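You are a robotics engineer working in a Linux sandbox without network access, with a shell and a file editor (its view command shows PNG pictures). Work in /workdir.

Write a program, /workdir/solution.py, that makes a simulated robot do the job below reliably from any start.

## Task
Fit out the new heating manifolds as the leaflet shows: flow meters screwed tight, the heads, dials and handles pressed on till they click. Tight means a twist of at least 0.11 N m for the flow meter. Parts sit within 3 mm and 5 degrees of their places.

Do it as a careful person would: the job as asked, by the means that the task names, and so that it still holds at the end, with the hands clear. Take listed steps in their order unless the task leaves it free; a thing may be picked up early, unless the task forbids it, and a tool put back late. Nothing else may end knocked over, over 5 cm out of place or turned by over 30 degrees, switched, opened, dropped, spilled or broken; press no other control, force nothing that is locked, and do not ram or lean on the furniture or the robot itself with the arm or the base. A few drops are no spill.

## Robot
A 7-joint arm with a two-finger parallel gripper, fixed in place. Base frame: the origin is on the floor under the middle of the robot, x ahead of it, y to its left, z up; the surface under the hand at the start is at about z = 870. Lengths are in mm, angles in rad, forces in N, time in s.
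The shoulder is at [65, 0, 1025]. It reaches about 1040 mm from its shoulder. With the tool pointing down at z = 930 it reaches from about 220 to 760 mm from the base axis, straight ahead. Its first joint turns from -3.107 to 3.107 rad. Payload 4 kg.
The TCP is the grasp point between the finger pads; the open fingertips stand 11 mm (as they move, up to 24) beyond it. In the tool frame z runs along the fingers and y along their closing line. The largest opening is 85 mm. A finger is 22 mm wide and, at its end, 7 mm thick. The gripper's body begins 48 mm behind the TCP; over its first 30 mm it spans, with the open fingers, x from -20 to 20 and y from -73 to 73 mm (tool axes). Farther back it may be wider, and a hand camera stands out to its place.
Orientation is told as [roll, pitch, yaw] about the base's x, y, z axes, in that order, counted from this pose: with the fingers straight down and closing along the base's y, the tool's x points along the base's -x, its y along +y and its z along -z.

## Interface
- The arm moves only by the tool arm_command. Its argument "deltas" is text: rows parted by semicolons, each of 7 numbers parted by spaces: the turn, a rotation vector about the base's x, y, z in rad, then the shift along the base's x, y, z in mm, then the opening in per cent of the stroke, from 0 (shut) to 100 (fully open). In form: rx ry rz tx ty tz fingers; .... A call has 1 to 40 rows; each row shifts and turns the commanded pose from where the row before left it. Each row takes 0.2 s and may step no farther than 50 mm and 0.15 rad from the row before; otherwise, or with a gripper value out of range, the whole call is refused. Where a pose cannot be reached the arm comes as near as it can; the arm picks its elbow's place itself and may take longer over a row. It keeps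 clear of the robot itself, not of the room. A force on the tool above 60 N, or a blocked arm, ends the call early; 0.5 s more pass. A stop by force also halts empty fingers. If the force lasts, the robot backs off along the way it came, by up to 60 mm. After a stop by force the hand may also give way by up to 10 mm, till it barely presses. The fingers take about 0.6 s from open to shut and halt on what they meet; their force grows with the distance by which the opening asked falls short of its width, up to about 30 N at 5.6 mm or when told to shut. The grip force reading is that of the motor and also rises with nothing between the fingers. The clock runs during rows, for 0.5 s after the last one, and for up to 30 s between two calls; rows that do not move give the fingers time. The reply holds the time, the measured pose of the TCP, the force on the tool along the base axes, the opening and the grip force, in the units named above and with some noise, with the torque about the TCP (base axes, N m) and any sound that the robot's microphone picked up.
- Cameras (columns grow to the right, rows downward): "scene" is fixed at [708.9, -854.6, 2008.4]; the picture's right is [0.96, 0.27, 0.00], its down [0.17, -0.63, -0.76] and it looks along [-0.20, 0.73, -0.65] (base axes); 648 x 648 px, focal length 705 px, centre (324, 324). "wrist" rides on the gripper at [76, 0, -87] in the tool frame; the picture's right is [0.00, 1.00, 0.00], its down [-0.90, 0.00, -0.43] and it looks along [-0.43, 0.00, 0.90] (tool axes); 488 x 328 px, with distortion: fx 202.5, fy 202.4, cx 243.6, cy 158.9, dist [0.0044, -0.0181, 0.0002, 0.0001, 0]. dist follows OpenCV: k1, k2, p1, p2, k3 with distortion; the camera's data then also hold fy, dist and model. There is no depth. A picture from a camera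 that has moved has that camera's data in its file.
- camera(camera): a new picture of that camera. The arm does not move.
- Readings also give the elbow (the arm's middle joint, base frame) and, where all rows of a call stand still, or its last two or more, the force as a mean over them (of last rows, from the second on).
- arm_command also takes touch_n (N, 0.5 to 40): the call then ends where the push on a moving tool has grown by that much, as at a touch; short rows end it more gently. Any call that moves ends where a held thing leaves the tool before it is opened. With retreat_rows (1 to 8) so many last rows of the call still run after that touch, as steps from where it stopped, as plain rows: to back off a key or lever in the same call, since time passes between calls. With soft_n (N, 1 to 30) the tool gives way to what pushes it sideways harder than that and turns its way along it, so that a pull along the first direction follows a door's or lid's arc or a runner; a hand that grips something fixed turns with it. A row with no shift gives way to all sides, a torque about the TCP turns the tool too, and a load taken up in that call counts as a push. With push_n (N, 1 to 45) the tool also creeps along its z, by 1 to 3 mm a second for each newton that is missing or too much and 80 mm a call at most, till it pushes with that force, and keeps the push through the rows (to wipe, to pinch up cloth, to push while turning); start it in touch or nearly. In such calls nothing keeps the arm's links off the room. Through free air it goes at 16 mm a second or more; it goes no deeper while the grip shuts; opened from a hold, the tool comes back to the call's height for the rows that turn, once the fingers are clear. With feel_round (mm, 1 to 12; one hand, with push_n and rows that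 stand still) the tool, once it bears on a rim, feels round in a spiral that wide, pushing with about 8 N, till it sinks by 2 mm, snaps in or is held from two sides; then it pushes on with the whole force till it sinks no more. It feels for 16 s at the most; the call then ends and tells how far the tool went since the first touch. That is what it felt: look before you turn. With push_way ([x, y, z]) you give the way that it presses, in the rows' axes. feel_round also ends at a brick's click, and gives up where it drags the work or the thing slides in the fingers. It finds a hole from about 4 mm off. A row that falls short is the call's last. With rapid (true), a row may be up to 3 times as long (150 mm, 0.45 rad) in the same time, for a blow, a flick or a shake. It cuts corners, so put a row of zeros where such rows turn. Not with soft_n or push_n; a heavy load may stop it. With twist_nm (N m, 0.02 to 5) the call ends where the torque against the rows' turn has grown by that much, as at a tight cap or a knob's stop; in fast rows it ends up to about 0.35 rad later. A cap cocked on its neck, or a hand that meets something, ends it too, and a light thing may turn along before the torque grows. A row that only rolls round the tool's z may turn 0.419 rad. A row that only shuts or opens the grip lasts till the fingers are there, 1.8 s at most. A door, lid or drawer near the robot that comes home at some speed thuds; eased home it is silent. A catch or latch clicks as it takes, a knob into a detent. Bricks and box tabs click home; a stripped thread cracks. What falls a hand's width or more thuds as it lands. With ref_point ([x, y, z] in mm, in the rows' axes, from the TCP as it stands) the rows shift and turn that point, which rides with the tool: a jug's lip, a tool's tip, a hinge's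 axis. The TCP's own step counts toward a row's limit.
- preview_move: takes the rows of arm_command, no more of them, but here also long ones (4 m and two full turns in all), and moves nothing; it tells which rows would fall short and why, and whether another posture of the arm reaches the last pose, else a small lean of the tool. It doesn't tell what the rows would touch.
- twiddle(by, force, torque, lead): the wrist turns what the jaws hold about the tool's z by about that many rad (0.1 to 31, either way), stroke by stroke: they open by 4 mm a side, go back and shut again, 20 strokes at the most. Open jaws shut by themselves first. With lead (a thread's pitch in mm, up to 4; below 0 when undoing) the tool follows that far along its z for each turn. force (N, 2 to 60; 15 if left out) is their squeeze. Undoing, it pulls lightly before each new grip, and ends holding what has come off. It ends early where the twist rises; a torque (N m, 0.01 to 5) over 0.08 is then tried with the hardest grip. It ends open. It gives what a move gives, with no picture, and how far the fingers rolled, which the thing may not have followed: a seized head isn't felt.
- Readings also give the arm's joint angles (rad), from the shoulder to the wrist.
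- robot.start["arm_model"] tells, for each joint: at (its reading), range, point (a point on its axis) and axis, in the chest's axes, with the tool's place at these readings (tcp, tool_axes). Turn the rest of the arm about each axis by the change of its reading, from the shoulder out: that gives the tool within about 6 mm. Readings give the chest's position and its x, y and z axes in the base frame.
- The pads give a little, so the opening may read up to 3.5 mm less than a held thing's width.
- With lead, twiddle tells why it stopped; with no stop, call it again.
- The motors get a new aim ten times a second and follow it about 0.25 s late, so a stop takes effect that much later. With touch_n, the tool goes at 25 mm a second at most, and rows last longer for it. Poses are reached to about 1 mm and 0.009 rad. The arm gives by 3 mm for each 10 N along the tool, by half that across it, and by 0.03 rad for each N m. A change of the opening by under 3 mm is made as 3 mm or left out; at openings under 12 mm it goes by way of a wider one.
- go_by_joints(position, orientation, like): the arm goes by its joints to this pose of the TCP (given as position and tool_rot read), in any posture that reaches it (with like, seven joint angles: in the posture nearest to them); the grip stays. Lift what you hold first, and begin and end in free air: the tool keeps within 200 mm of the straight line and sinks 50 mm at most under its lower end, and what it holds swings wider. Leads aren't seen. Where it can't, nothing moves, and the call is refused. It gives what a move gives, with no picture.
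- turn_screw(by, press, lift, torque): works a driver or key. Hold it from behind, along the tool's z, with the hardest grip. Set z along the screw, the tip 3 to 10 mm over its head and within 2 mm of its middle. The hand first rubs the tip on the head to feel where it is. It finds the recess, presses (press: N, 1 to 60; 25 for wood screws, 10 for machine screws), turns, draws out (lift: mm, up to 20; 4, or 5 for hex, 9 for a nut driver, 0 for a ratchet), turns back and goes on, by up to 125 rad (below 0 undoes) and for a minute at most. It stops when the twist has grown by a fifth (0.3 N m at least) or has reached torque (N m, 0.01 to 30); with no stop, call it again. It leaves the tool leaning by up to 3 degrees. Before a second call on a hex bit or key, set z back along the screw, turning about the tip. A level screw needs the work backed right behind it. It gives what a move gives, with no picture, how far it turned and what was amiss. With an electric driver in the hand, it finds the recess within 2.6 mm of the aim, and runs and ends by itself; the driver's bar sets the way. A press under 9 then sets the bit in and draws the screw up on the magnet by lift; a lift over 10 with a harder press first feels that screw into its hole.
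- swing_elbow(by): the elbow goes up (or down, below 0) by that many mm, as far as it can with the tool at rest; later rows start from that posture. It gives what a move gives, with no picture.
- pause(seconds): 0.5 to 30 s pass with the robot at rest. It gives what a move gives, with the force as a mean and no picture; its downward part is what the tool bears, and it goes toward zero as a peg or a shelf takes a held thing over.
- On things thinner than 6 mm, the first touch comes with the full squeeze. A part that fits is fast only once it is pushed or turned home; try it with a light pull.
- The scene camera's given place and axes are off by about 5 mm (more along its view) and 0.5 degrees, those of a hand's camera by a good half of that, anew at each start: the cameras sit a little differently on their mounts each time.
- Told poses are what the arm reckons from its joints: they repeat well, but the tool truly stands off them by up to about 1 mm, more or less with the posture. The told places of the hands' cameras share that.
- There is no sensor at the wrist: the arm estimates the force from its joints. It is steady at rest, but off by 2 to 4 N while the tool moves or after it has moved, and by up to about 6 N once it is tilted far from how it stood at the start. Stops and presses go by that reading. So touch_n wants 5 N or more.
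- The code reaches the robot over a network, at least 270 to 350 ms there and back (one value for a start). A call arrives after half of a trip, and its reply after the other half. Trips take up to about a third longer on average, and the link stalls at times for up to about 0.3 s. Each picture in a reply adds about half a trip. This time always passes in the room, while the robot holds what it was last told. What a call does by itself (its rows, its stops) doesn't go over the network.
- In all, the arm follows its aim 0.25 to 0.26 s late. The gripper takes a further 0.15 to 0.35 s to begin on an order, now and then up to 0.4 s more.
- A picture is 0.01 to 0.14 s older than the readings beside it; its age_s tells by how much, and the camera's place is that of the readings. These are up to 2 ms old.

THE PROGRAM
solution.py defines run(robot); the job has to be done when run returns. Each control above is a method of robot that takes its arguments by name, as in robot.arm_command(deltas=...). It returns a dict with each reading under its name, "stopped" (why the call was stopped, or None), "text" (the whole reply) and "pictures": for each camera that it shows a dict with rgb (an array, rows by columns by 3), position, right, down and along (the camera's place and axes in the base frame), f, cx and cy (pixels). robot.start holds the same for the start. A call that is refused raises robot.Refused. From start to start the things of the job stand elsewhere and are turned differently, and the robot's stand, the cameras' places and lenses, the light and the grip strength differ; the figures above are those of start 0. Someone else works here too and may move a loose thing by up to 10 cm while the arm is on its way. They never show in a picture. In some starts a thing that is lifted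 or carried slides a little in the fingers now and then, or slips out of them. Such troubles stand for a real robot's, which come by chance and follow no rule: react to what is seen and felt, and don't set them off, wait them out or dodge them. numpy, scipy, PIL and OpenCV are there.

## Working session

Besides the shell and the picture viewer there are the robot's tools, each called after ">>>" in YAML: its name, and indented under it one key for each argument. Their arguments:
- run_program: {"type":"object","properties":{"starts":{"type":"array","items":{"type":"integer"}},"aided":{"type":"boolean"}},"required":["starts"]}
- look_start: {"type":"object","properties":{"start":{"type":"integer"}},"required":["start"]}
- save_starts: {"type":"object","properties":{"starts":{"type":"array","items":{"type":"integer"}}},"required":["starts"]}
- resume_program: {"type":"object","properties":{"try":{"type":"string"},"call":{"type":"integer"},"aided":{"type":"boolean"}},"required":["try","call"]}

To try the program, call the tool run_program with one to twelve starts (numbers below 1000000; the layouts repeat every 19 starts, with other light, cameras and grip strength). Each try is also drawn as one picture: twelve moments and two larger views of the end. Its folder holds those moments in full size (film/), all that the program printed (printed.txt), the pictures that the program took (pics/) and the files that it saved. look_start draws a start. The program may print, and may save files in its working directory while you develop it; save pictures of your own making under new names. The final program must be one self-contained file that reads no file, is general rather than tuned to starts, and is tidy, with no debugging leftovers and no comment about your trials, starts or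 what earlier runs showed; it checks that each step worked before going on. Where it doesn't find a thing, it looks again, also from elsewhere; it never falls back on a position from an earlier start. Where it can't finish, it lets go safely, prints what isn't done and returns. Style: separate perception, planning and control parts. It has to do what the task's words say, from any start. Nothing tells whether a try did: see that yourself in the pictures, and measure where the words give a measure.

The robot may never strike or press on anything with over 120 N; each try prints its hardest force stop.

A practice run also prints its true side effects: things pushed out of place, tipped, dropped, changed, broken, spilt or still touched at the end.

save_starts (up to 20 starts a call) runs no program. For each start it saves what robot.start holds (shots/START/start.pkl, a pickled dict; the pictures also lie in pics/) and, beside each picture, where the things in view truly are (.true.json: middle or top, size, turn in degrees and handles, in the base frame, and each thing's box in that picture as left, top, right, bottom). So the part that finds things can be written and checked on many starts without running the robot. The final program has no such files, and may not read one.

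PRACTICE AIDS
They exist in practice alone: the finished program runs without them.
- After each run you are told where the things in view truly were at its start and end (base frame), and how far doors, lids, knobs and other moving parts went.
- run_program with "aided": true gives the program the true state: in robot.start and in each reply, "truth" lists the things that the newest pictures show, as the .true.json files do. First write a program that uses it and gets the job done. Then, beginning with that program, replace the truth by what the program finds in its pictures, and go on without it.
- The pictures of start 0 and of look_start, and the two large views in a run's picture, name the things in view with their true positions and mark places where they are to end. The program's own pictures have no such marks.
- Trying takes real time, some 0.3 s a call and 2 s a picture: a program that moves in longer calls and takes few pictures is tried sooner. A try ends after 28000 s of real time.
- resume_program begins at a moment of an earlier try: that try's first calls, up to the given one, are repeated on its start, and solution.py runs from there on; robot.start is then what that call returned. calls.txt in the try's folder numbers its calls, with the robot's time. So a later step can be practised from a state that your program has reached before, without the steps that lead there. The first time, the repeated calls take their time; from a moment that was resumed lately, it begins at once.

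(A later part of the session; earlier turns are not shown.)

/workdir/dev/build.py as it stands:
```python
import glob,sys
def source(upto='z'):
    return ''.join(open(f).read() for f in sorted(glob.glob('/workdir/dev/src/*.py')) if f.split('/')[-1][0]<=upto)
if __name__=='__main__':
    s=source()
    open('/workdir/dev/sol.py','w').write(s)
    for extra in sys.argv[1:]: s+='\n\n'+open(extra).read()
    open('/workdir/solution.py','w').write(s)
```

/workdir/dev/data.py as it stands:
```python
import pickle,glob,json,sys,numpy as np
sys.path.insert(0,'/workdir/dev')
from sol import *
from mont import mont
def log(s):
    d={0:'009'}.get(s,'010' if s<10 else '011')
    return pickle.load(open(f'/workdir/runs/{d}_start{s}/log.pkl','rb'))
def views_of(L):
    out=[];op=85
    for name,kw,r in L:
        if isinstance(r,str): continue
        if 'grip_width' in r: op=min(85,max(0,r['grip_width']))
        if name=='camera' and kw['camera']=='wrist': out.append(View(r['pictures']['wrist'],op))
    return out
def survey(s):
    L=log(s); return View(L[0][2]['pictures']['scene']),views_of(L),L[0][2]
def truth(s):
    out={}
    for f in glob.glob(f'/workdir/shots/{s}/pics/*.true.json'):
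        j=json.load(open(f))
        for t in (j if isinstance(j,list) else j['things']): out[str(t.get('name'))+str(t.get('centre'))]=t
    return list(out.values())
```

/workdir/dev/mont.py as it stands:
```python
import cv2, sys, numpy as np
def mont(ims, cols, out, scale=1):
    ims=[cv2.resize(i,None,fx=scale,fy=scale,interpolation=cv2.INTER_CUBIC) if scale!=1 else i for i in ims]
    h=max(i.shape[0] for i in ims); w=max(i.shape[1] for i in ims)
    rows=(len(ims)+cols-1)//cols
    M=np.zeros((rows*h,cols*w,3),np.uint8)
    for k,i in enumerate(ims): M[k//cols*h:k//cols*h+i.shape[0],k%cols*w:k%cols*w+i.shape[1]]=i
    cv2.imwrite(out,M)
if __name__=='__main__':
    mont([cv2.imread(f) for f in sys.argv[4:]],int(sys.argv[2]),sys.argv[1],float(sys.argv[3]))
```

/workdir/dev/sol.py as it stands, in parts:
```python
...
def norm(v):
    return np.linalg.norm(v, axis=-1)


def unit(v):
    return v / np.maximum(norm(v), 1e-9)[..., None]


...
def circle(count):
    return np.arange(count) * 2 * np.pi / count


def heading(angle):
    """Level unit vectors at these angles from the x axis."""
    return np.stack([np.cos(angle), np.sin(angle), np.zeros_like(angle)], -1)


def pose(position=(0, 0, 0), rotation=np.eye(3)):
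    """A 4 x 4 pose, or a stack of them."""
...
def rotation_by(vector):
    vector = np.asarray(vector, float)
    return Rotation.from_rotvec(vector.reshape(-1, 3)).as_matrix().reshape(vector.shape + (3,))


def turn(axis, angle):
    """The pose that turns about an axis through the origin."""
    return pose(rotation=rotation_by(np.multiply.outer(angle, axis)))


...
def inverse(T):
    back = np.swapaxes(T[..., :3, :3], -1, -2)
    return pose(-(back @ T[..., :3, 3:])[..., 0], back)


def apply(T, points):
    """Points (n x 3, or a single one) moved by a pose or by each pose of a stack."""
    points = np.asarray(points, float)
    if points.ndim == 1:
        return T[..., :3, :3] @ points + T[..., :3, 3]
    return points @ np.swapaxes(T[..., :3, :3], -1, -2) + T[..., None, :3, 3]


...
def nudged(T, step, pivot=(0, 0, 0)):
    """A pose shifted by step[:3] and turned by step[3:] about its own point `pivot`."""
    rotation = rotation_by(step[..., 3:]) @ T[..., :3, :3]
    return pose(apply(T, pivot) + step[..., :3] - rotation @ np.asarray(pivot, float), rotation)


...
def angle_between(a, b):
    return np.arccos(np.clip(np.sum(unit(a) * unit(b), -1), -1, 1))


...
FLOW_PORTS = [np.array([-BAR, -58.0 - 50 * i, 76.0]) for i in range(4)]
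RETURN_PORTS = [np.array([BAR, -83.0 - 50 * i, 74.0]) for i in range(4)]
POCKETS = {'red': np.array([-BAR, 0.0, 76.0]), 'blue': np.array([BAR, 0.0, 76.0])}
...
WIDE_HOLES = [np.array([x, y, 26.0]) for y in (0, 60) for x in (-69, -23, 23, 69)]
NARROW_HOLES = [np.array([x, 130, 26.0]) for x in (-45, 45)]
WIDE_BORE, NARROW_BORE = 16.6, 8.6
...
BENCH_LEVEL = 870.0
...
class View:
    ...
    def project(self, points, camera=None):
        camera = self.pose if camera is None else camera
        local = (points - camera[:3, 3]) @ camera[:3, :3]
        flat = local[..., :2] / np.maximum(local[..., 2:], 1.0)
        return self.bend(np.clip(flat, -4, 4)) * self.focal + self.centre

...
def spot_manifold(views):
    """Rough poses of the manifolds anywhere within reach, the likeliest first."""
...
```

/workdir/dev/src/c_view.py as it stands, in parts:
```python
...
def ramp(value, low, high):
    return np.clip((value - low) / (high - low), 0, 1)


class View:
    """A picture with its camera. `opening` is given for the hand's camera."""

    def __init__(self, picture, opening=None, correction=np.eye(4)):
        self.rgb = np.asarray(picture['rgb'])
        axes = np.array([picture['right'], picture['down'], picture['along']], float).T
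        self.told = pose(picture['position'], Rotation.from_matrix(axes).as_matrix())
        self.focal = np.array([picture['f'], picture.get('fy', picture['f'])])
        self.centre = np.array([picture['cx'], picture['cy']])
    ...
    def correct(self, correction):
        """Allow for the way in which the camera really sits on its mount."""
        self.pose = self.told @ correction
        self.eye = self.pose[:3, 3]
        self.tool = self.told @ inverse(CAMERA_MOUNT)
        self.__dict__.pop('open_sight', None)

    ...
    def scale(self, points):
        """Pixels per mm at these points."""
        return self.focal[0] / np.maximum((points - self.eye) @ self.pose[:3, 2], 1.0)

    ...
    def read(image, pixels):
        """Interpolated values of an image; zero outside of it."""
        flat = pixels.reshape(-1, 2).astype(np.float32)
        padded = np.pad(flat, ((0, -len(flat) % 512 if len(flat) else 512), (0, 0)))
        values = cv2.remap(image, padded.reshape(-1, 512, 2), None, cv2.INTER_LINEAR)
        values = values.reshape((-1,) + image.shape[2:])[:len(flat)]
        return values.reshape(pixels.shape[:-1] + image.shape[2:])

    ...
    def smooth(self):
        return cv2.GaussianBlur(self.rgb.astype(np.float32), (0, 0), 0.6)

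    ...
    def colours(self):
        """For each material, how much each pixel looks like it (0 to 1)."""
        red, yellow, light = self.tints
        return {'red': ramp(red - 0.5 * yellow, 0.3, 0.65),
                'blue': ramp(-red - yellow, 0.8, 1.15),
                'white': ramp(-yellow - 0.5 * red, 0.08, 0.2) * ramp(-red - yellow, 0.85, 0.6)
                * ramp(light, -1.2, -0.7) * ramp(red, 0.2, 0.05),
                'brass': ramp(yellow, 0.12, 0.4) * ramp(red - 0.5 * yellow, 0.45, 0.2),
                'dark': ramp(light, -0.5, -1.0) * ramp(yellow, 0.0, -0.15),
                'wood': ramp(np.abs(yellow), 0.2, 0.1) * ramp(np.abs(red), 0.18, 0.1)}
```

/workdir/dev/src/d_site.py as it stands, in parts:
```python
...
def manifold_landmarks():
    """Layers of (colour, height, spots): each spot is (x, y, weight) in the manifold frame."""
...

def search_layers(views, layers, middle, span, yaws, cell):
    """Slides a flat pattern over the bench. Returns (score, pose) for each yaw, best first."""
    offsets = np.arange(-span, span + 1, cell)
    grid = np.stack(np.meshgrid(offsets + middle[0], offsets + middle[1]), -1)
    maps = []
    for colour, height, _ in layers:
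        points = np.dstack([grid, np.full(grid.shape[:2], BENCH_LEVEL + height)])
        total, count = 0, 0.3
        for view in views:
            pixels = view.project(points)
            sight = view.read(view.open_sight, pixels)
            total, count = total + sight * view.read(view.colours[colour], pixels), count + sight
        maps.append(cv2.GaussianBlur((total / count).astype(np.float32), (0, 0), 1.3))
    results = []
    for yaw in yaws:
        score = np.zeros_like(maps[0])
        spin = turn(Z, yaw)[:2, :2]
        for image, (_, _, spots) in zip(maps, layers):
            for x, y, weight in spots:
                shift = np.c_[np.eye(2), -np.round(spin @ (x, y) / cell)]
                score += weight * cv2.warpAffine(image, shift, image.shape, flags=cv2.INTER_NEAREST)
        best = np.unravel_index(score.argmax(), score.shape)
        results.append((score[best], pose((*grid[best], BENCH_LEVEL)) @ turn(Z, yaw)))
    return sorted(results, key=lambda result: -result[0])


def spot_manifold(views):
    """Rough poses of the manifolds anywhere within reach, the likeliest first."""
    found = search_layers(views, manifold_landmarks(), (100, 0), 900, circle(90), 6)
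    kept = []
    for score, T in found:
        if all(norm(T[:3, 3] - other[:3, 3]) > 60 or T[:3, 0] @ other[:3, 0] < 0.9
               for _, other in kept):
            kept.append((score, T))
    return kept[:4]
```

View /workdir/dev/a.png

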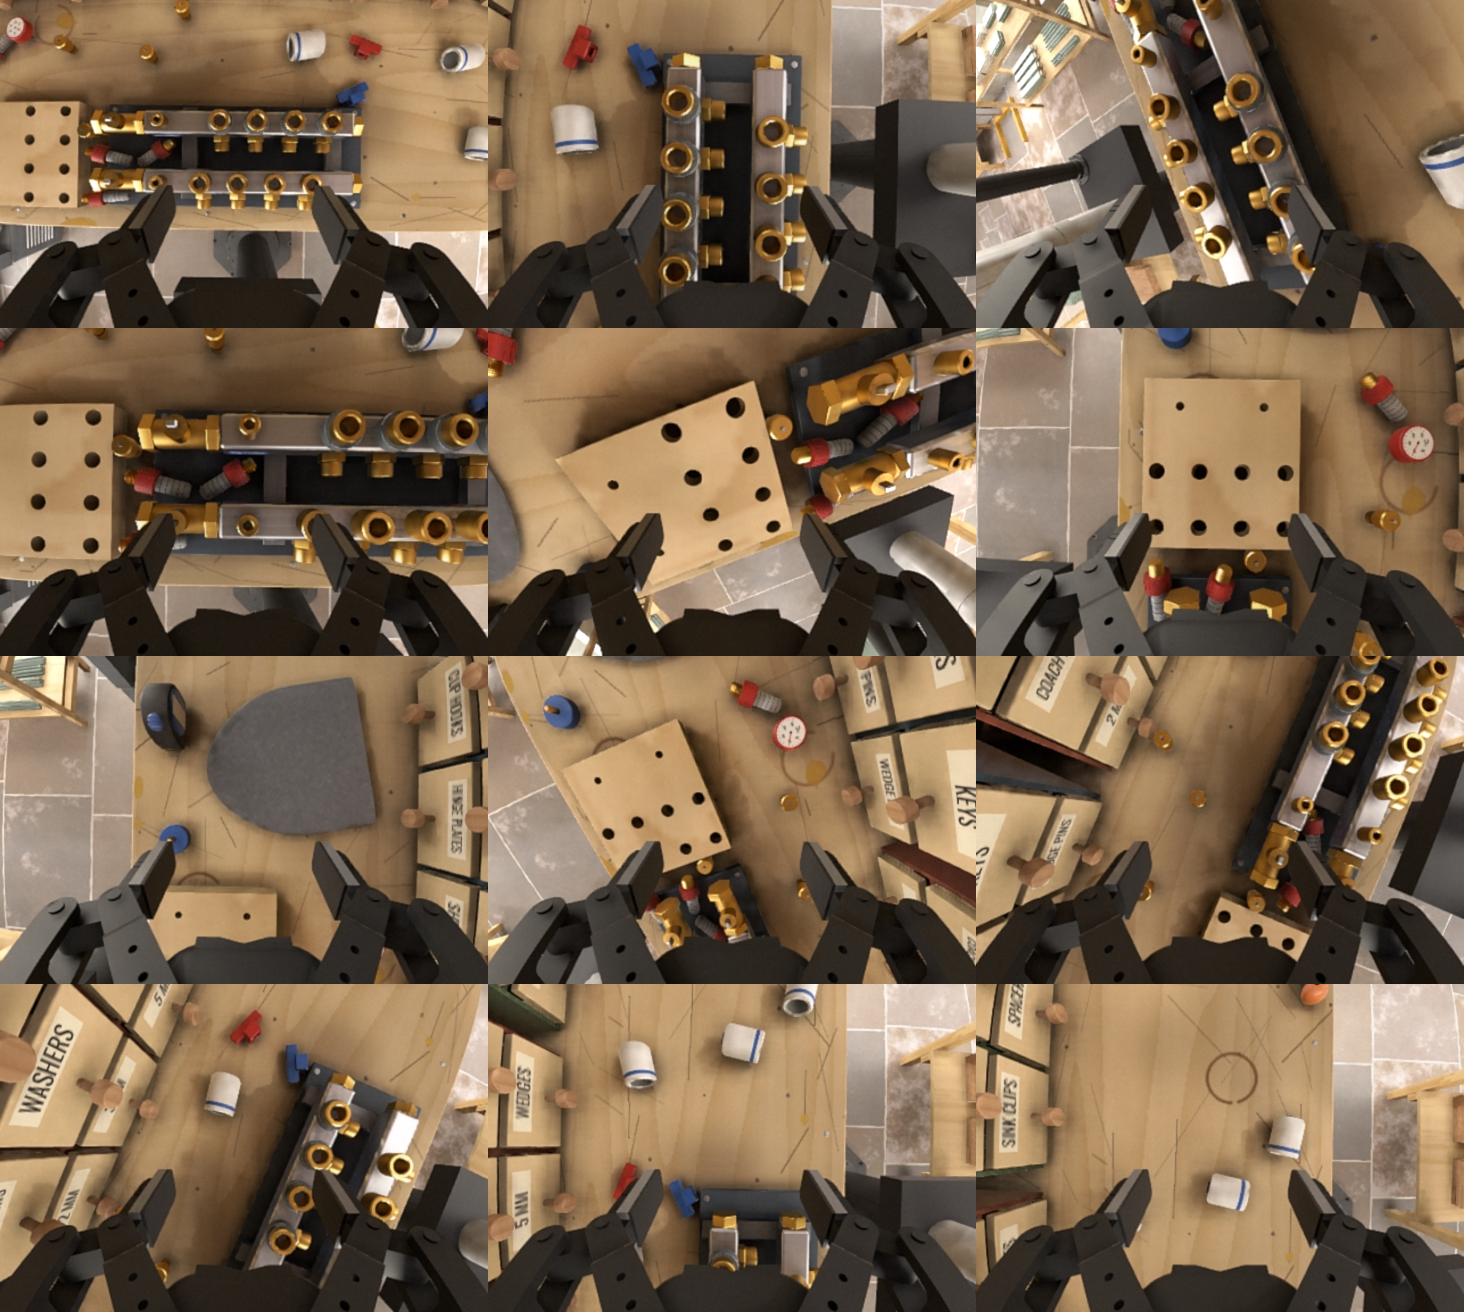

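```bash
cd /workdir && cat > dev/s2.py <<'E'
from data import *
ims=[]
for s in (0,3,7,12,15,18):
    sc,vs,st=survey(s)
    M=[T for _,T in spot_manifold([sc]) if T[:3,0]@unit(T[:3,3]-(60,0,1025))>0][0]
    for k in (1,3):
        v=vs[k]; c=v.project(apply(M,(0,-160 if k==1 else -10,75)))
        x,y=int(c[0]),int(c[1]); x=np.clip(x,90,398); y=np.clip(y,65,260)
        ims.append(v.rgb[y-65:y+65,x-90:x+90,::-1])
mont(ims,3,'/workdir/dev/a.png',2.7)
E
python3 dev/s2.py
```

```text
(no output)
```

View /workdir/dev/a.png

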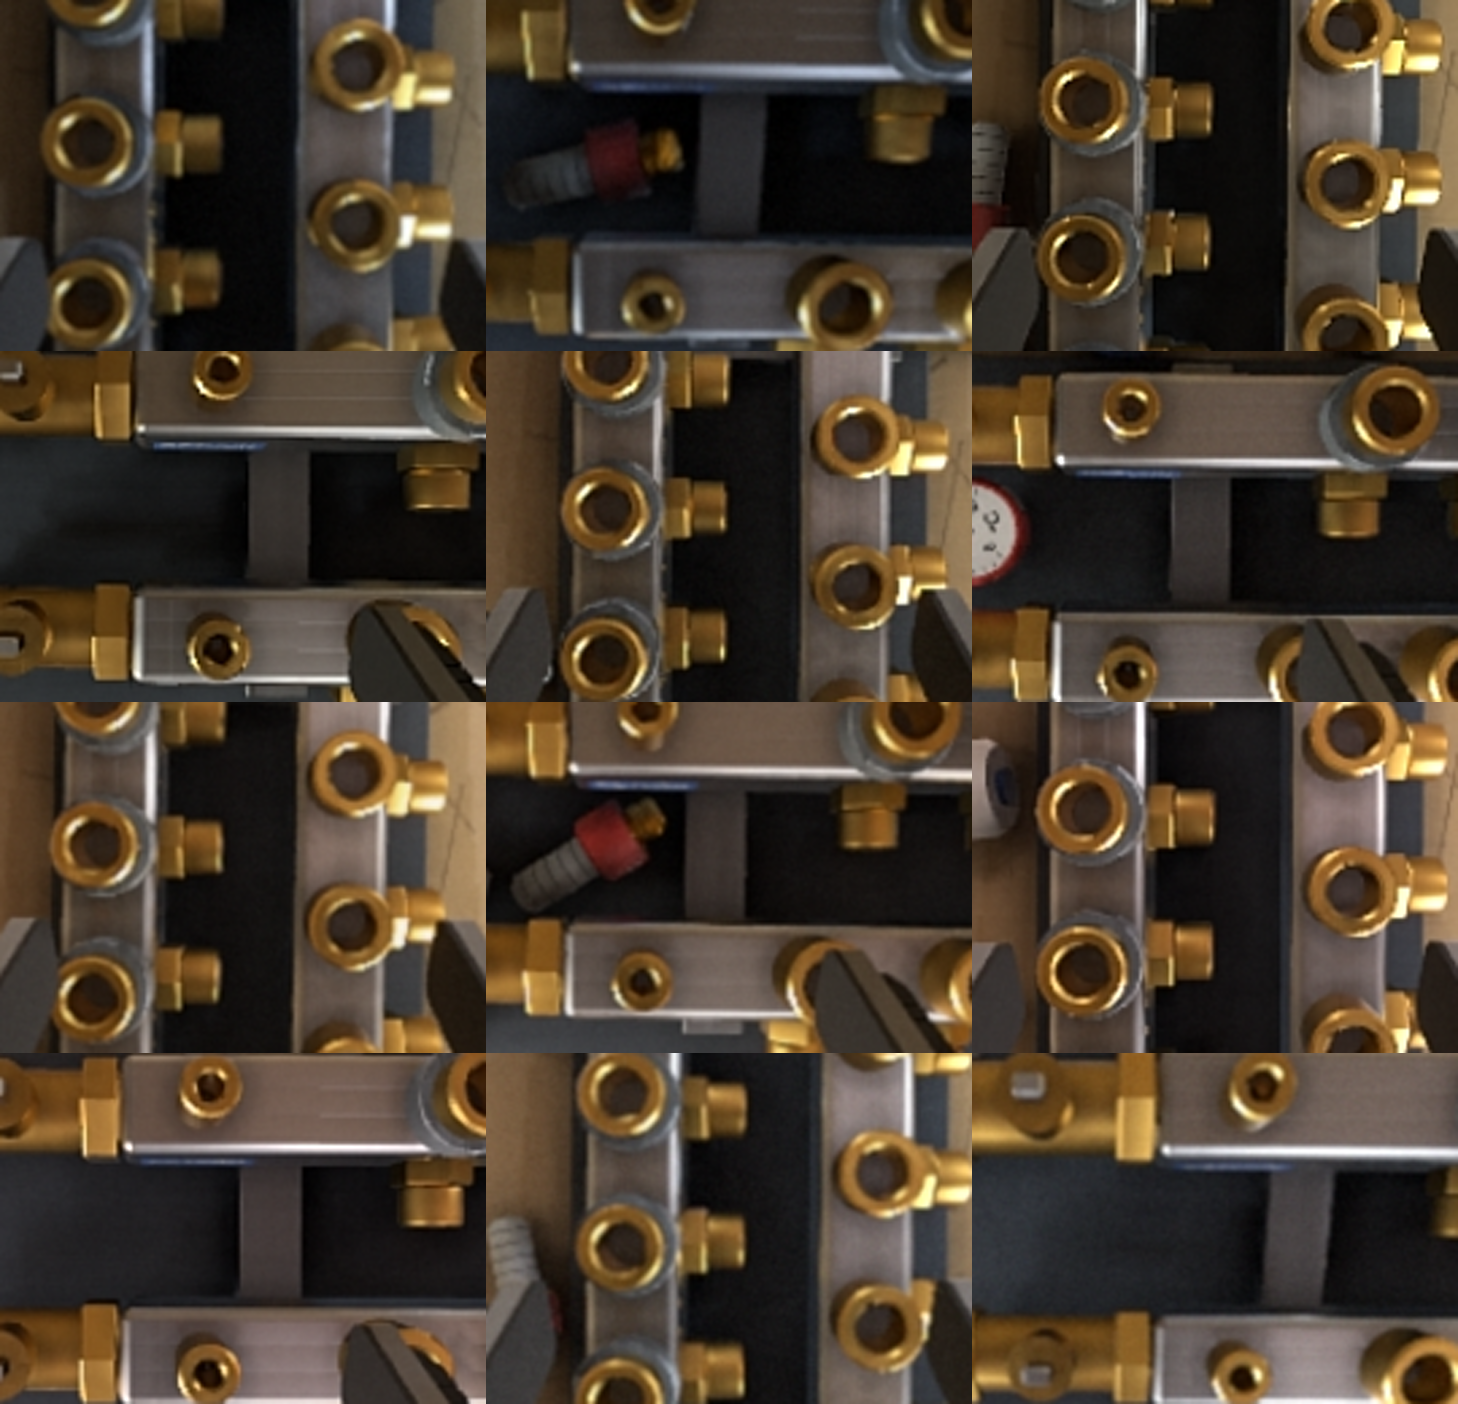

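```bash
cd /workdir && cat dev/cal1.py | head -60; cat dev/v.py | head -50
```

```text
from v import *
from scipy.optimize import least_squares
L=pickle.load(open('runs/005_start1/log.pkl','rb'))
P=[r['pictures']['wrist'] for t,r in L]
H=np.array([[x,y,896.] for y in (139,199) for x in (458,504,550,596)]+[[482,269,896],[573,269,896]])
def hole(p,X,r):
    s=4;h=int(r*2)
    im=ortho(p,X-[h,h,0],[1,0,0],[0,1,0],2*h,2*h,s).astype(float)[...,2]
    u=proj(p,X)
    if not(15<u[0]<473 and 15<u[1]<185) or (X-p['position'])@p['along']<50 or np.linalg.norm(X-p['position'])>330: return
    bg=np.median(im); 
    m=(im<bg*0.6).astype(np.uint8)
    n,l,st,c=cv2.connectedComponentsWithStats(m)
    if n<2: return
    i=1+st[1:,4].argmax(); 
    cn=cv2.findContours((l==i).astype(np.uint8),cv2.RETR_EXTERNAL,cv2.CHAIN_APPROX_NONE)[0][0]
    hull=cv2.convexHull(cn); M=cv2.moments(hull); rr=np.sqrt(M['m00']/np.pi)/s
    if abs(rr/r-1)>.2 or st[i,0]==0 or st[i,1]==0 or st[i,4]<.9*M['m00']: return
    return X+[M['m10']/M['m00']/s-h,M['m01']/M['m00']/s-h,0],rr
p=P[11]
for u in [(173,108),(173,146),(173,184),(122,109),(122,146),(122,184),(122,221),(67,129),(67,202)]: print(rayz(p,u,896).round())
c=np.load("dev/c5.npy")
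for it in range(4):
    obs=[]
    for i,p in enumerate(P):
        q=fix(p,c)
        for j,X in enumerate(H):
            o=hole(q,X,8.3 if j<8 else 4.3)
            if o: obs.append((i,j,proj(q,o[0]),o[1]))
    def res(x):
        Q={i:fix(P[i],x[:6]) for i in set(o[0] for o in obs)}
        return np.concatenate([proj(Q[i],np.r_[x[7+2*j:9+2*j],x[6]])-u for i,j,u,_ in obs]+[x[:6]*[.05,.05,.05,30,30,30]])
    r=least_squares(res,np.r_[c,H[0,2],H[:,:2].ravel()],loss='soft_l1',f_scale=.3)
    c=r.x[:6];H=np.c_[r.x[7:].reshape(-1,2),np.full(10,r.x[6])]
    print(len(obs),c.round(4),np.sqrt(np.mean(r.fun**2)),np.median(abs(r.fun)))
print(H.round(2),[np.median([o[3] for o in obs if o[1]==j]).round(2) for j in range(10)])
E=r.fun[:-6].reshape(-1,2)
for i in sorted(set(o[0] for o in obs)):
    e=E[[k for k,o in enumerate(obs) if o[0]==i]]; print(i,len(e),e.mean(0).round(2),e.std(0).round(2))
np.save('dev/c5.npy',c)
import sys,pickle; sys.path.insert(0,'/workdir/dev')
from mont import *
from base import *
def proj(p,X):
    X=np.asarray(X,float)-p['position']; z=X@p['along']; x=X@p['right']/z; y=X@p['down']/z
    k1,k2,p1,p2,_=p.get('dist',np.zeros(5)); r=x*x+y*y; g=1+k1*r+k2*r*r
    return np.stack([p['f']*(x*g+2*p1*x*y+p2*(r+2*x*x))+p['cx'],p.get('fy',p['f'])*(y*g+p1*(r+2*y*y)+2*p2*x*y)+p['cy']],-1)
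def crop(p,X,h=50,s=4):
    u=proj(p,X); M=np.array([[s,0,s*(h-u[0])],[0,s,s*(h-u[1])]])
    return cv2.warpAffine(np.ascontiguousarray(p['rgb'][...,::-1]),M,(2*h*s,2*h*s),flags=cv2.INTER_CUBIC)
def rayz(p,u,z):
    d=p['along']+p['right']*(u[0]-p['cx'])/p['f']+p['down']*(u[1]-p['cy'])/p['f']
    return p['position']+d*(z-p['position'][2])/d[2]
def fix(p,c):
    p=dict(p); C=np.array([p['right'],p['down'],p['along']]).T
    p['position']=p['position']+C@c[:3]; C=C@rv(c[3:6]); p['right'],p['down'],p['along']=C.T
    return p
def ortho(p,o,ex,ey,w,h,s):
    U,V=np.meshgrid(np.arange(w*s)/s,np.arange(h*s)/s)
    X=np.array(o,float)+U[...,None]*np.array(ex)+V[...,None]*np.array(ey)
    u=proj(p,X).astype(np.float32)
    return cv2.remap(np.ascontiguousarray(p['rgb'][...,::-1]),u[...,0],u[...,1],cv2.INTER_CUBIC)
```

```bash
cd /workdir && python3 - <<'E'
s=open('dev/src/d_site.py').read()
s+='''

def block_landmarks():
    holes = [(x, y, 1) for x, y, _ in WIDE_HOLES + NARROW_HOLES]
    blanks = [(x, y, -0.3) for x in (-46, 0, 46) for y in (0, 30, 60, 95)]
    blanks += [(x, y, -0.3) for x in (-69, -23, 23, 69) for y in (30, 95)]
    face = [(x, y, 0.3) for x, y, _ in blanks]
    return [('hollow', 26, holes + blanks), ('wood', 26, face)]


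# A ring is a centre, the picture layer that shows it, and bands of (from, to, weight) in radius.
PORT_BANDS = ((5.5, 8.3, -1.0), (9.3, 13.5, 1.6), (14.5, 17.0, -0.6))
POCKET_BANDS = ((1.0, 4.2, -1.0), (5.0, 8.7, 1.6), (9.5, 12.0, -0.6))
MANIFOLD_RINGS = ([(port, 'gleam', PORT_BANDS) for port in FLOW_PORTS + RETURN_PORTS]
                  + [(pocket, 'gleam', POCKET_BANDS) for pocket in POCKETS.values()])
BLOCK_RINGS = [(hole, 'light', ((bore / 2 - 2.5, bore / 2, -1.0), (bore / 2, bore / 2 + 2.5, 1.0)))
               for holes, bore in ((WIDE_HOLES, WIDE_BORE), (NARROW_HOLES, NARROW_BORE))
               for hole in holes]


def find_ring(view, centre, layer, bands, reach):
    """Where a level ring shows within `reach` of a point: (point, strength), or None."""
    cell, outer = 0.4, bands[-1][1]
    slope = angle_between(view.eye - centre, Z)
    rim = view.project(centre + heading(circle(12)) * outer)
    if slope > 0.9 or view.scale(centre) < 0.55 or view.read(view.open_sight, rim).min() < 1:
        return None
    size, margin = int(outer / cell) + 1, int(reach / cell) + 1
    steps = np.arange(-size - margin, size + margin + 1) * cell
    grid = np.dstack([*np.meshgrid(steps, steps), np.zeros((len(steps),) * 2)])
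    patch = view.read(view.colours[layer], view.project(centre + grid))
    radius = norm(grid[margin:-margin, margin:-margin])
    kernel = 0
    for low, high, weight in bands:
        band = ramp(radius, low - cell, low + cell) * ramp(radius, high + cell, high - cell)
        kernel = kernel + weight * band / band.sum()
    match = cv2.matchTemplate(patch, kernel.astype(np.float32), cv2.TM_CCORR)
    row, column = np.unravel_index(match.argmax(), match.shape)
    if not (0 < row < 2 * margin and 0 < column < 2 * margin):
        return None
    offset = [column + peak(*match[row, column - 1:column + 2]) - margin,
              row + peak(*match[row - 1:row + 2, column]) - margin, 0]
    return centre + np.array(offset) * cell, match[row, column]


def calibrate(views, places, ring_sets):
    """Fits the places of things with rings on them, and the seat of the hand's camera.

    Returns the places, the camera's correction and how many rings each thing agrees with.
    """
    def unpack(x):
        moves = [nudged(T, np.r_[step[:3], 0, 0, step[3] / 200])
                 for T, step in zip(places, x[6:].reshape(-1, 4))]
        return moves, pose(x[:3], rotation_by(x[3:6] / 200))

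    def misses(x):
        moves, correction = unpack(x)
        return np.concatenate([
            (view.project(apply(moves[k], centres), view.told @ correction) - pixels) * trust
            for view, k, centres, pixels, trust in sightings])

    def residuals(x):
        return np.r_[misses(x).ravel(), x[:6] / 20, x[8::4] / 3]

    x = np.zeros(6 + 4 * len(places))
    for reach, spread in ((11, 2.0), (5, 0.7), (2.5, 0.4)):
        moves, correction = unpack(x)
        sightings = []
        for view, (k, rings) in itertools.product(views, enumerate(ring_sets)):
            view.correct(correction)
            found = [(ring[0], find_ring(view, apply(moves[k], ring[0]), *ring[1:], reach))
                     for ring in rings]
            found = [(centre, view.project(hit[0])) for centre, hit in found if hit and hit[1] > 0.3]
            if found:
                trust = 1.0 if rings[0][1] == 'light' else 0.6
                sightings.append((view, k, *map(np.array, zip(*found)), trust))
        if not sightings:
            return places, np.eye(4), [0] * len(places)
        x = least_squares(residuals, x, loss='cauchy', f_scale=spread).x
    moves, correction = unpack(x)
    for view in views:
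        view.correct(correction)
    owners = np.concatenate([[k] * len(centres) for _, k, centres, _, _ in sightings])
    calibrate.debug = (sightings, misses(x))
    return moves, correction, np.bincount(owners[norm(misses(x)) < 0.7], minlength=len(places))
'''
open('dev/src/d_site.py','w').write(s)
s=open('dev/src/c_view.py').read()
s=s.replace('''class View:''','''def peak(before, at, after):
    """Where, from the middle one, the parabola through three values has its top."""
    return np.clip(0.5 * (after - before) / np.maximum(2 * at - before - after, 1e-9), -0.5, 0.5)


class View:''')
s=s.replace('''                'wood': ramp(''','''                'light': np.maximum(light, -1.2),
                'gleam': np.log(np.clip(self.smooth[..., 0] - self.smooth[..., 2], 15, 110)),
                'hollow': ramp(cv2.medianBlur(np.uint8(light * 50 + 180), 31) / np.float32(50)
                               - 3.6 - light, 0.3, 0.9),
                'wood': ramp(''')
open('dev/src/c_view.py','w').write(s)
E
python3 dev/build.py dev/collect.py; cat > dev/s3.py <<'E'
from data import *
import time
out={}
for s in range(19):
    sc,vs,st=survey(s); t=time.time()
    M=[T for _,T in spot_manifold([sc]) if T[:3,0]@unit(T[:3,3]-(60,0,1025))>0][0]
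    yaw=np.arctan2(M[1,0],M[0,0])
    sM,M=search_layers(vs[:4],manifold_landmarks(),M[:2,3],60,yaw+np.arange(-6,7)*0.02,2)[0]
    yaw=np.arctan2(M[1,0],M[0,0])
    r=search_layers(vs[:1]+vs[3:6],block_landmarks(),apply(M,(0,165,0)),90,yaw+np.arange(-8,9)*0.03,2); sB,B=r[0]
    (M2,B2),c,n=calibrate(vs[:6],[M,B],[MANIFOLD_RINGS,BLOCK_RINGS])
    sg,ms=calibrate.debug
    rel=inverse(M2)@B2
    print(s,'%.1f %.1f'%(sM,sB),M2[:3,3].round(1),'yaw %.2f'%np.degrees(np.arctan2(M2[1,0],M2[0,0])),'blk',rel[:3,3].round(1),'%.2f'%np.degrees(np.arctan2(rel[1,0],rel[0,0])),c[:3,3].round(1),n,len(ms),'med %.2f'%np.median(norm(ms)),'%.1fs'%(time.time()-t))
    out[s]=(M2,B2,c)
pickle.dump(out,open('/workdir/dev/sites.pkl','wb'))
E
python3 dev/s3.py
```

```text
0 3.0 10.0 [259.3 281.1 864.9] yaw 37.40 blk [-27.  171.2   5.7] 7.53 [0.2 0.3 3.5] [ 3 33] 39 med 0.20 2.1s
1 5.3 10.4 [538.5 -54.9 870.5] yaw -7.15 blk [-35.3 191.   -0.9] 6.98 [ 1.4 -1.8 -3.7] [ 2 31] 37 med 0.16 2.1s
2 5.5 11.6 [384.4  72.5 870.9] yaw -0.04 blk [ -6.4 167.4  -0.9] 0.01 [-0.8  0.4 -3.4] [25 33] 59 med 0.22 2.0s
3 5.9 7.7 [436.2  30.4 870. ] yaw -3.32 blk [-17.5 148.4  -0.2] 3.29 [-3.4  3.7  0.4] [ 1 13] 14 med 0.11 2.1s
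4 5.6 10.9 [484.2  43.7 861.9] yaw -0.36 blk [ -8.8 196.2   7.7] 0.50 [-0.5 -0.9  0.8] [ 4 32] 39 med 0.08 2.1s
5 5.7 10.7 [493.7 148.7 868.1] yaw -2.71 blk [-24.9 190.    1.2] 2.72 [-2.1 -1.2 -1.3] [ 2 33] 39 med 0.11 2.1s
6 4.5 6.6 [ 358.9 -326.5  870.6] yaw -45.14 blk [ -7.1 157.2  -0.9] -0.01 [ 0.5 -0.  -2.4] [15  9] 25 med 0.12 2.2s
7 3.4 7.0 [332.4 345.2 872.9] yaw 41.65 blk [-11.4 170.2  -7.7] 4.19 [-1.6  0.9 -2.4] [ 3 14] 18 med 0.14 2.2s
8 6.0 10.9 [471.8  54.5 869.8] yaw -0.27 blk [  4.9 184.   -2.9] 0.39 [-0.7 -0.1  1.3] [ 5 33] 42 med 0.18 2.2s
9 6.8 9.8 [419.1  44.8 863.8] yaw 3.49 blk [ 19.5 194.1   4.4] -3.37 [-0.5  1.5  2.8] [ 4 27] 33 med 0.14 2.2s
10 5.8 10.2 [383.7 171.8 871.9] yaw 0.03 blk [ -6.8 167.5  -0.5] 0.10 [ 1.5  3.1 -3.2] [23 24] 51 med 0.31 2.0s
11 5.9 8.4 [434.9 143.7 864.8] yaw 0.05 blk [ -6.5 136.3   5.6] -0.24 [-2.4  2.5  1.3] [ 3 13] 19 med 0.09 2.1s
12 4.3 12.3 [485.1 172.  870.6] yaw -0.03 blk [ -5.9 167.3  -0.6] -0.07 [-0.2  3.4 -3.1] [23 32] 57 med 0.13 2.0s
13 5.6 10.8 [384.5  22.8 870.9] yaw 0.06 blk [ -5.8 167.2  -0.6] -0.06 [-1.7 -0.2  2.7] [27 31] 59 med 0.14 2.1s
14 5.2 8.5 [434.4 123.2 870.6] yaw -0.03 blk [ -6.3 157.3  -0.7] -0.08 [ 0.5 -2.7 -0.8] [15 13] 28 med 0.11 2.1s
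15 5.1 10.5 [501.9  72.5 863.7] yaw 0.72 blk [-22.  167.7   6.6] -0.73 [-0.2 -0.1  4.6] [ 3 32] 37 med 0.09 2.1s
16 5.3 11.0 [453.3 121.1 864.7] yaw 0.16 blk [-25.5 167.8   5.4] -0.03 [2.2 3.1 2.6] [ 4 30] 37 med 0.23 2.1s
17 5.7 11.4 [483.1 -26.7 869.5] yaw -0.04 blk [ -6.1 166.8  -0.7] -0.08 [ 1.2 -1.7  3.1] [24 32] 57 med 0.14 2.1s
18 6.3 10.5 [386.5   7.9 870. ] yaw -6.27 blk [-29.2 179.7  -1. ] 6.37 [-0.5  1.4 -0.3] [ 1 36] 39 med 0.11 2.3s
```

```bash
cd /workdir && cat > dev/s4.py <<'E'
from data import *
ims=[]
for s,k in eval(sys.argv[1]):
    sc,vs,st=survey(s); v=vs[k]; c=v.colours
    ims.append(v.rgb[...,::-1])
    ims.append(np.uint8(np.dstack([c['blue'],c['brass'],c['red']])*255))
    ims.append(np.uint8(np.dstack([c['dark'],c['wood']*.6,c['white']])*255))
mont(ims,3,'/workdir/dev/a.png',1)
E
python3 dev/s4.py "[(0,0),(1,0),(9,0),(15,3)]"
```

```text
(no output)
```

View /workdir/dev/a.png

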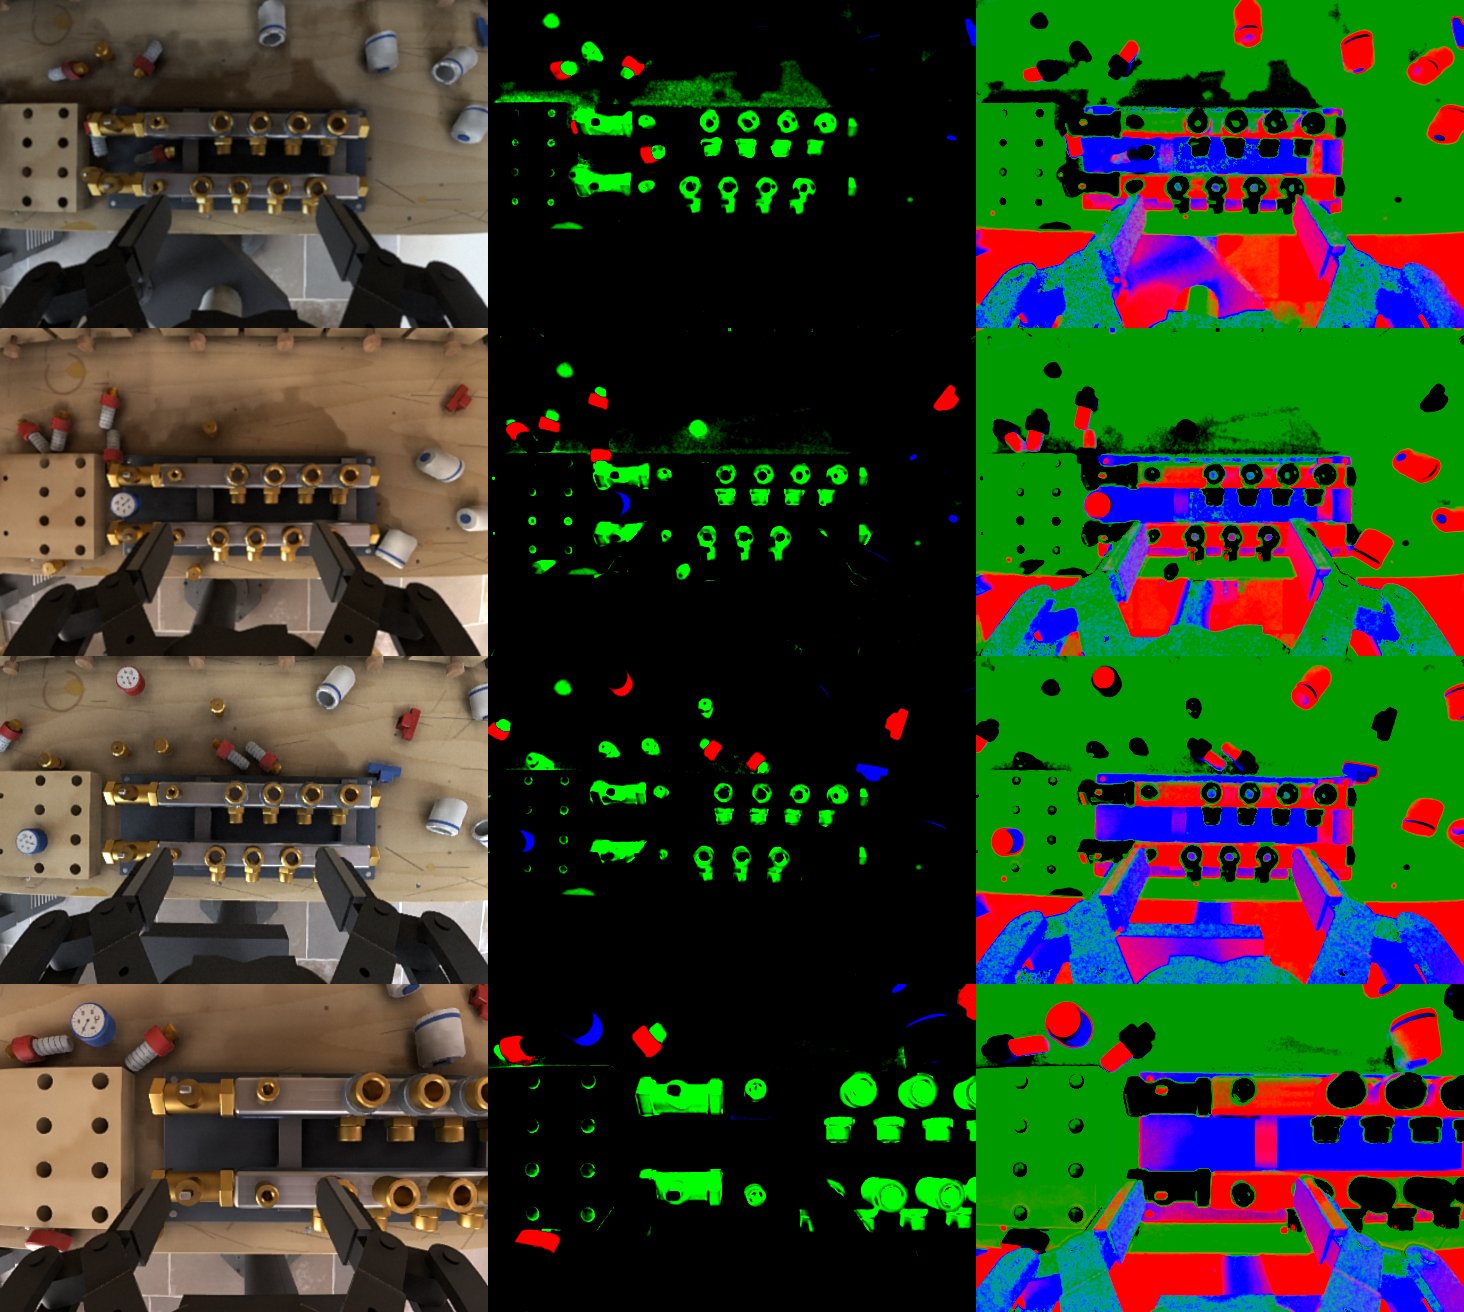

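```bash
cd /workdir && python3 - <<'E'
s=open('dev/src/d_site.py').read()
a=s.index('def search_layers'); b=s.index('def spot_manifold')
s=s[:a]+'''def search_layers(views, layers, middle, span, yaws, cell):
    """Slides a flat pattern over the bench. Returns (score, pose) for each yaw, best first."""
    margin = int(max(norm(np.array(spots)[:, :2]).max() for _, _, spots in layers) / cell) + 2
    half = int(span / cell)
    offsets = np.arange(-half - margin, half + margin + 1) * cell
    grid = np.stack(np.meshgrid(offsets + middle[0], offsets + middle[1]), -1)
    maps = []
    for colour, height, _ in layers:
        points = np.dstack([grid, np.full(grid.shape[:2], BENCH_LEVEL + height)])
        total, count = 0, 0.3
        for view in views:
            pixels = view.project(points)
            sight = view.read(view.open_sight, pixels)
            total, count = total + sight * view.read(view.colours[colour], pixels), count + sight
        maps.append(cv2.GaussianBlur((total / count).astype(np.float32), (0, 0), 7 / cell))
    results = []
    for yaw in yaws:
        score, spin = 0, turn(Z, yaw)[:2, :2]
        for image, (_, _, spots) in zip(maps, layers):
            for x, y, weight in spots:
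                column, row = np.round(spin @ (x, y) / cell).astype(int) + margin
                score = score + weight * image[row:row + 2 * half + 1, column:column + 2 * half + 1]
        row, column = np.unravel_index(score.argmax(), score.shape)
        place = grid[row + margin, column + margin]
        results.append((score[row, column], pose((*place, BENCH_LEVEL)) @ turn(Z, yaw)))
    return sorted(results, key=lambda result: -result[0])


'''+s[b:]
open('dev/src/d_site.py','w').write(s)
E
python3 dev/build.py dev/collect.py; python3 dev/s3.py
```

```text
0 16.1 9.2 [256.1 286.5 870.8] yaw 45.05 blk [ -5.6 167.2  -0.4] -0.09 [ 0.3 -0.   3.7] [25 33] 60 med 0.25 1.0s
1 16.2 8.8 [533.1 -28.2 870.2] yaw -0.09 blk [ -6.1 167.1  -0.4] -0.10 [ 1.5 -2.  -3.9] [23 31] 55 med 0.18 1.0s
2 15.7 9.2 [384.4  72.5 870.9] yaw -0.04 blk [ -6.4 167.4  -0.9] 0.01 [-0.8  0.4 -3.4] [25 33] 59 med 0.22 1.0s
3 16.6 9.4 [433.1  73.  870.8] yaw 0.00 blk [ -5.8 166.6  -0.9] -0.04 [-3.   3.7  0.5] [23 32] 56 med 0.19 1.0s
4 15.7 9.2 [483.   72.7 870.6] yaw 0.11 blk [ -5.9 167.1  -0.3] -0.06 [-0.3 -1.1  0.1] [23 32] 56 med 0.11 1.0s
5 15.1 9.1 [483.4 171.9 871. ] yaw -0.08 blk [ -5.8 167.4  -0.5] -0.06 [-1.7 -1.4 -2.5] [23 33] 57 med 0.15 1.0s
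6 15.5 8.2 [ 394.1 -290.9  870.5] yaw -45.02 blk [ -6.4 167.3  -0.6] -0.06 [ 0.6  0.5 -2.4] [23 28] 53 med 0.15 1.0s
7 15.5 9.1 [290.6 392.8 871. ] yaw 45.09 blk [ -5.5 166.9  -1.3] 0.08 [-0.3 -0.4 -6.9] [22 32] 57 med 0.21 1.0s
8 16.0 9.4 [483.7  71.4 869.9] yaw -0.09 blk [ -6.2 166.8  -1.2] 0.03 [-0.1 -0.4 -0.6] [24 33] 58 med 0.16 1.0s
9 16.2 8.7 [433.   72.6 870.4] yaw 0.02 blk [ -6.  167.1  -0.9] -0.06 [0.  1.  1.4] [24 27] 52 med 0.18 0.9s
10 15.0 8.9 [383.7 171.8 871.8] yaw 0.03 blk [ -6.8 167.5  -0.5] 0.10 [ 1.5  3.1 -3.2] [23 24] 51 med 0.31 0.9s
11 15.6 9.1 [434.  173.  871.1] yaw 0.00 blk [ -5.5 167.1  -0.4] -0.12 [-2.2  2.6  1.1] [23 32] 56 med 0.13 0.9s
12 14.2 8.9 [485.1 172.  870.6] yaw -0.03 blk [ -5.9 167.3  -0.6] -0.07 [-0.2  3.4 -3.1] [23 32] 57 med 0.13 1.0s
13 17.3 9.6 [384.5  22.8 870.9] yaw 0.06 blk [ -5.8 167.2  -0.6] -0.06 [-1.7 -0.2  2.7] [27 31] 59 med 0.14 1.0s
14 16.0 9.3 [434.3 173.2 870.5] yaw 0.04 blk [ -5.9 167.3  -0.6] -0.06 [ 0.4 -2.4 -1. ] [24 33] 59 med 0.13 1.0s
15 16.0 9.2 [483.6  72.6 870.5] yaw 0.05 blk [ -5.7 167.3  -0.5] -0.07 [-0.2 -0.3  4.9] [24 32] 57 med 0.12 1.0s
16 15.6 9.0 [433.2 121.9 871.3] yaw 0.02 blk [ -5.8 166.8  -1.2] 0.06 [2.2 2.7 2.6] [24 30] 57 med 0.19 1.0s
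17 15.4 9.0 [483.1 -26.7 869.5] yaw -0.04 blk [ -6.1 166.8  -0.7] -0.08 [ 1.2 -1.7  3.1] [24 32] 57 med 0.14 1.0s
18 15.6 9.0 [383.3  22.3 870.3] yaw 0.07 blk [ -5.8 167.2  -0.2] -0.02 [-0.2  1.6 -1.4] [23 36] 61 med 0.14 1.0s
```

```bash
cd /workdir; ls -l --time-style=full-iso runs/01[01]*/log.pkl | awk '{print $7,$9}' | sort; python3 - <<'E'
import sys; sys.path.insert(0,'dev')
from data import *
seen={}
for s in range(19):
    for t in truth(s):
        seen.setdefault((t['name'],tuple(t['size']),t.get('tilt')),[]).append((s,t['centre'][2]))
for k in sorted(seen,key=str):
    if 'drawer' not in k[0]: print(k,len(seen[k]),seen[k][:4] if len(seen[k])<5 else '')
print([t for t in truth(0) if 'drawer' in t['name']][:2])
E
```

```text
15:28:36.137989089 runs/010_start9/log.pkl
15:28:37.213989135 runs/010_start6/log.pkl
15:28:37.697989155 runs/010_start8/log.pkl
15:28:38.875313646 runs/010_start2/log.pkl
15:28:48.563191335 runs/010_start1/log.pkl
15:28:49.165113506 runs/010_start3/log.pkl
15:28:50.443113950 runs/010_start7/log.pkl
15:28:52.635888478 runs/010_start4/log.pkl
15:29:00.333990110 runs/010_start5/log.pkl
15:29:58.059363293 runs/011_start18/log.pkl
15:30:01.639578663 runs/011_start16/log.pkl
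15:30:03.079399153 runs/011_start14/log.pkl
15:30:04.599358540 runs/011_start13/log.pkl
15:30:14.725993248 runs/011_start15/log.pkl
15:30:16.001993302 runs/011_start12/log.pkl
15:30:19.550482534 runs/011_start17/log.pkl
15:30:20.759597439 runs/011_start11/log.pkl
15:30:32.070752299 runs/011_start10/log.pklTraceback (most recent call last):
  File "<stdin>", line 6, in <module>
KeyError: 'size'
```

```bash
cd /workdir && python3 - <<'E'
import sys; sys.path.insert(0,'dev')
from data import *
seen={}
for s in range(19):
    for t in truth(s):
        if 'size' not in t: print(s,t) if s==0 else 0; continue
        seen.setdefault((t['name'],tuple(t['size']),t.get('tilt')),[]).append((s,t['centre'][2]))
for k in sorted(seen,key=str):
    if 'drawer' not in k[0]: print(k,len(seen[k]),seen[k][:4] if len(seen[k])<5 else '')
S=pickle.load(open('dev/sites.pkl','rb'))
D={}
for s in range(19):
    for t in truth(s):
        if 'drawer' in t['name']: D.setdefault(t['name'],[]).append(apply(inverse(S[s][0]),t['centre']).round())
for k,v in D.items(): print(k,np.median(v,0),len(v))
E
```

```text
('dial thermometer', (40.0, 40.0, 32.0), 0) 24 
('dial thermometer', (40.0, 40.0, 32.0), 176) 1 [(18, 887.0)]
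('dial thermometer', (40.0, 40.0, 32.0), 180) 5 
('dial thermometer', (40.0, 40.0, 32.0), 46) 5 
('dial thermometer', (40.0, 40.0, 32.0), 8) 1 [(1, 894.0)]
('dial thermometer', (40.0, 40.0, 32.0), 90) 2 [(5, 890.0), (16, 890.0)]
('flow meter', (27.0, 27.0, 66.0), 0) 1 [(2, 915.0)]
('flow meter', (27.0, 27.0, 66.0), 101) 1 [(8, 884.0)]
('flow meter', (27.0, 27.0, 66.0), 79) 1 [(16, 887.0)]
('flow meter', (27.0, 27.0, 66.0), 82) 1 [(11, 886.0)]
('flow meter', (27.0, 27.0, 66.0), 90) 1 [(0, 883.0)]
('flow meter', (27.0, 27.0, 66.0), 97) 1 [(17, 895.0)]
('flow meter', (27.0, 27.0, 66.0), 98) 7 
('flow meter', (27.0, 27.0, 66.0), 99) 63 
('valve head', (40.0, 40.0, 53.0), 90) 76 
('valve insert', (22.0, 22.0, 36.0), 0) 75 
('valve insert', (22.0, 22.0, 36.0), 79) 1 [(0, 881.0)]
('wing handle', (54.0, 16.0, 28.0), 90) 37 
dowels drawer [362. -19. 274.] 1
```

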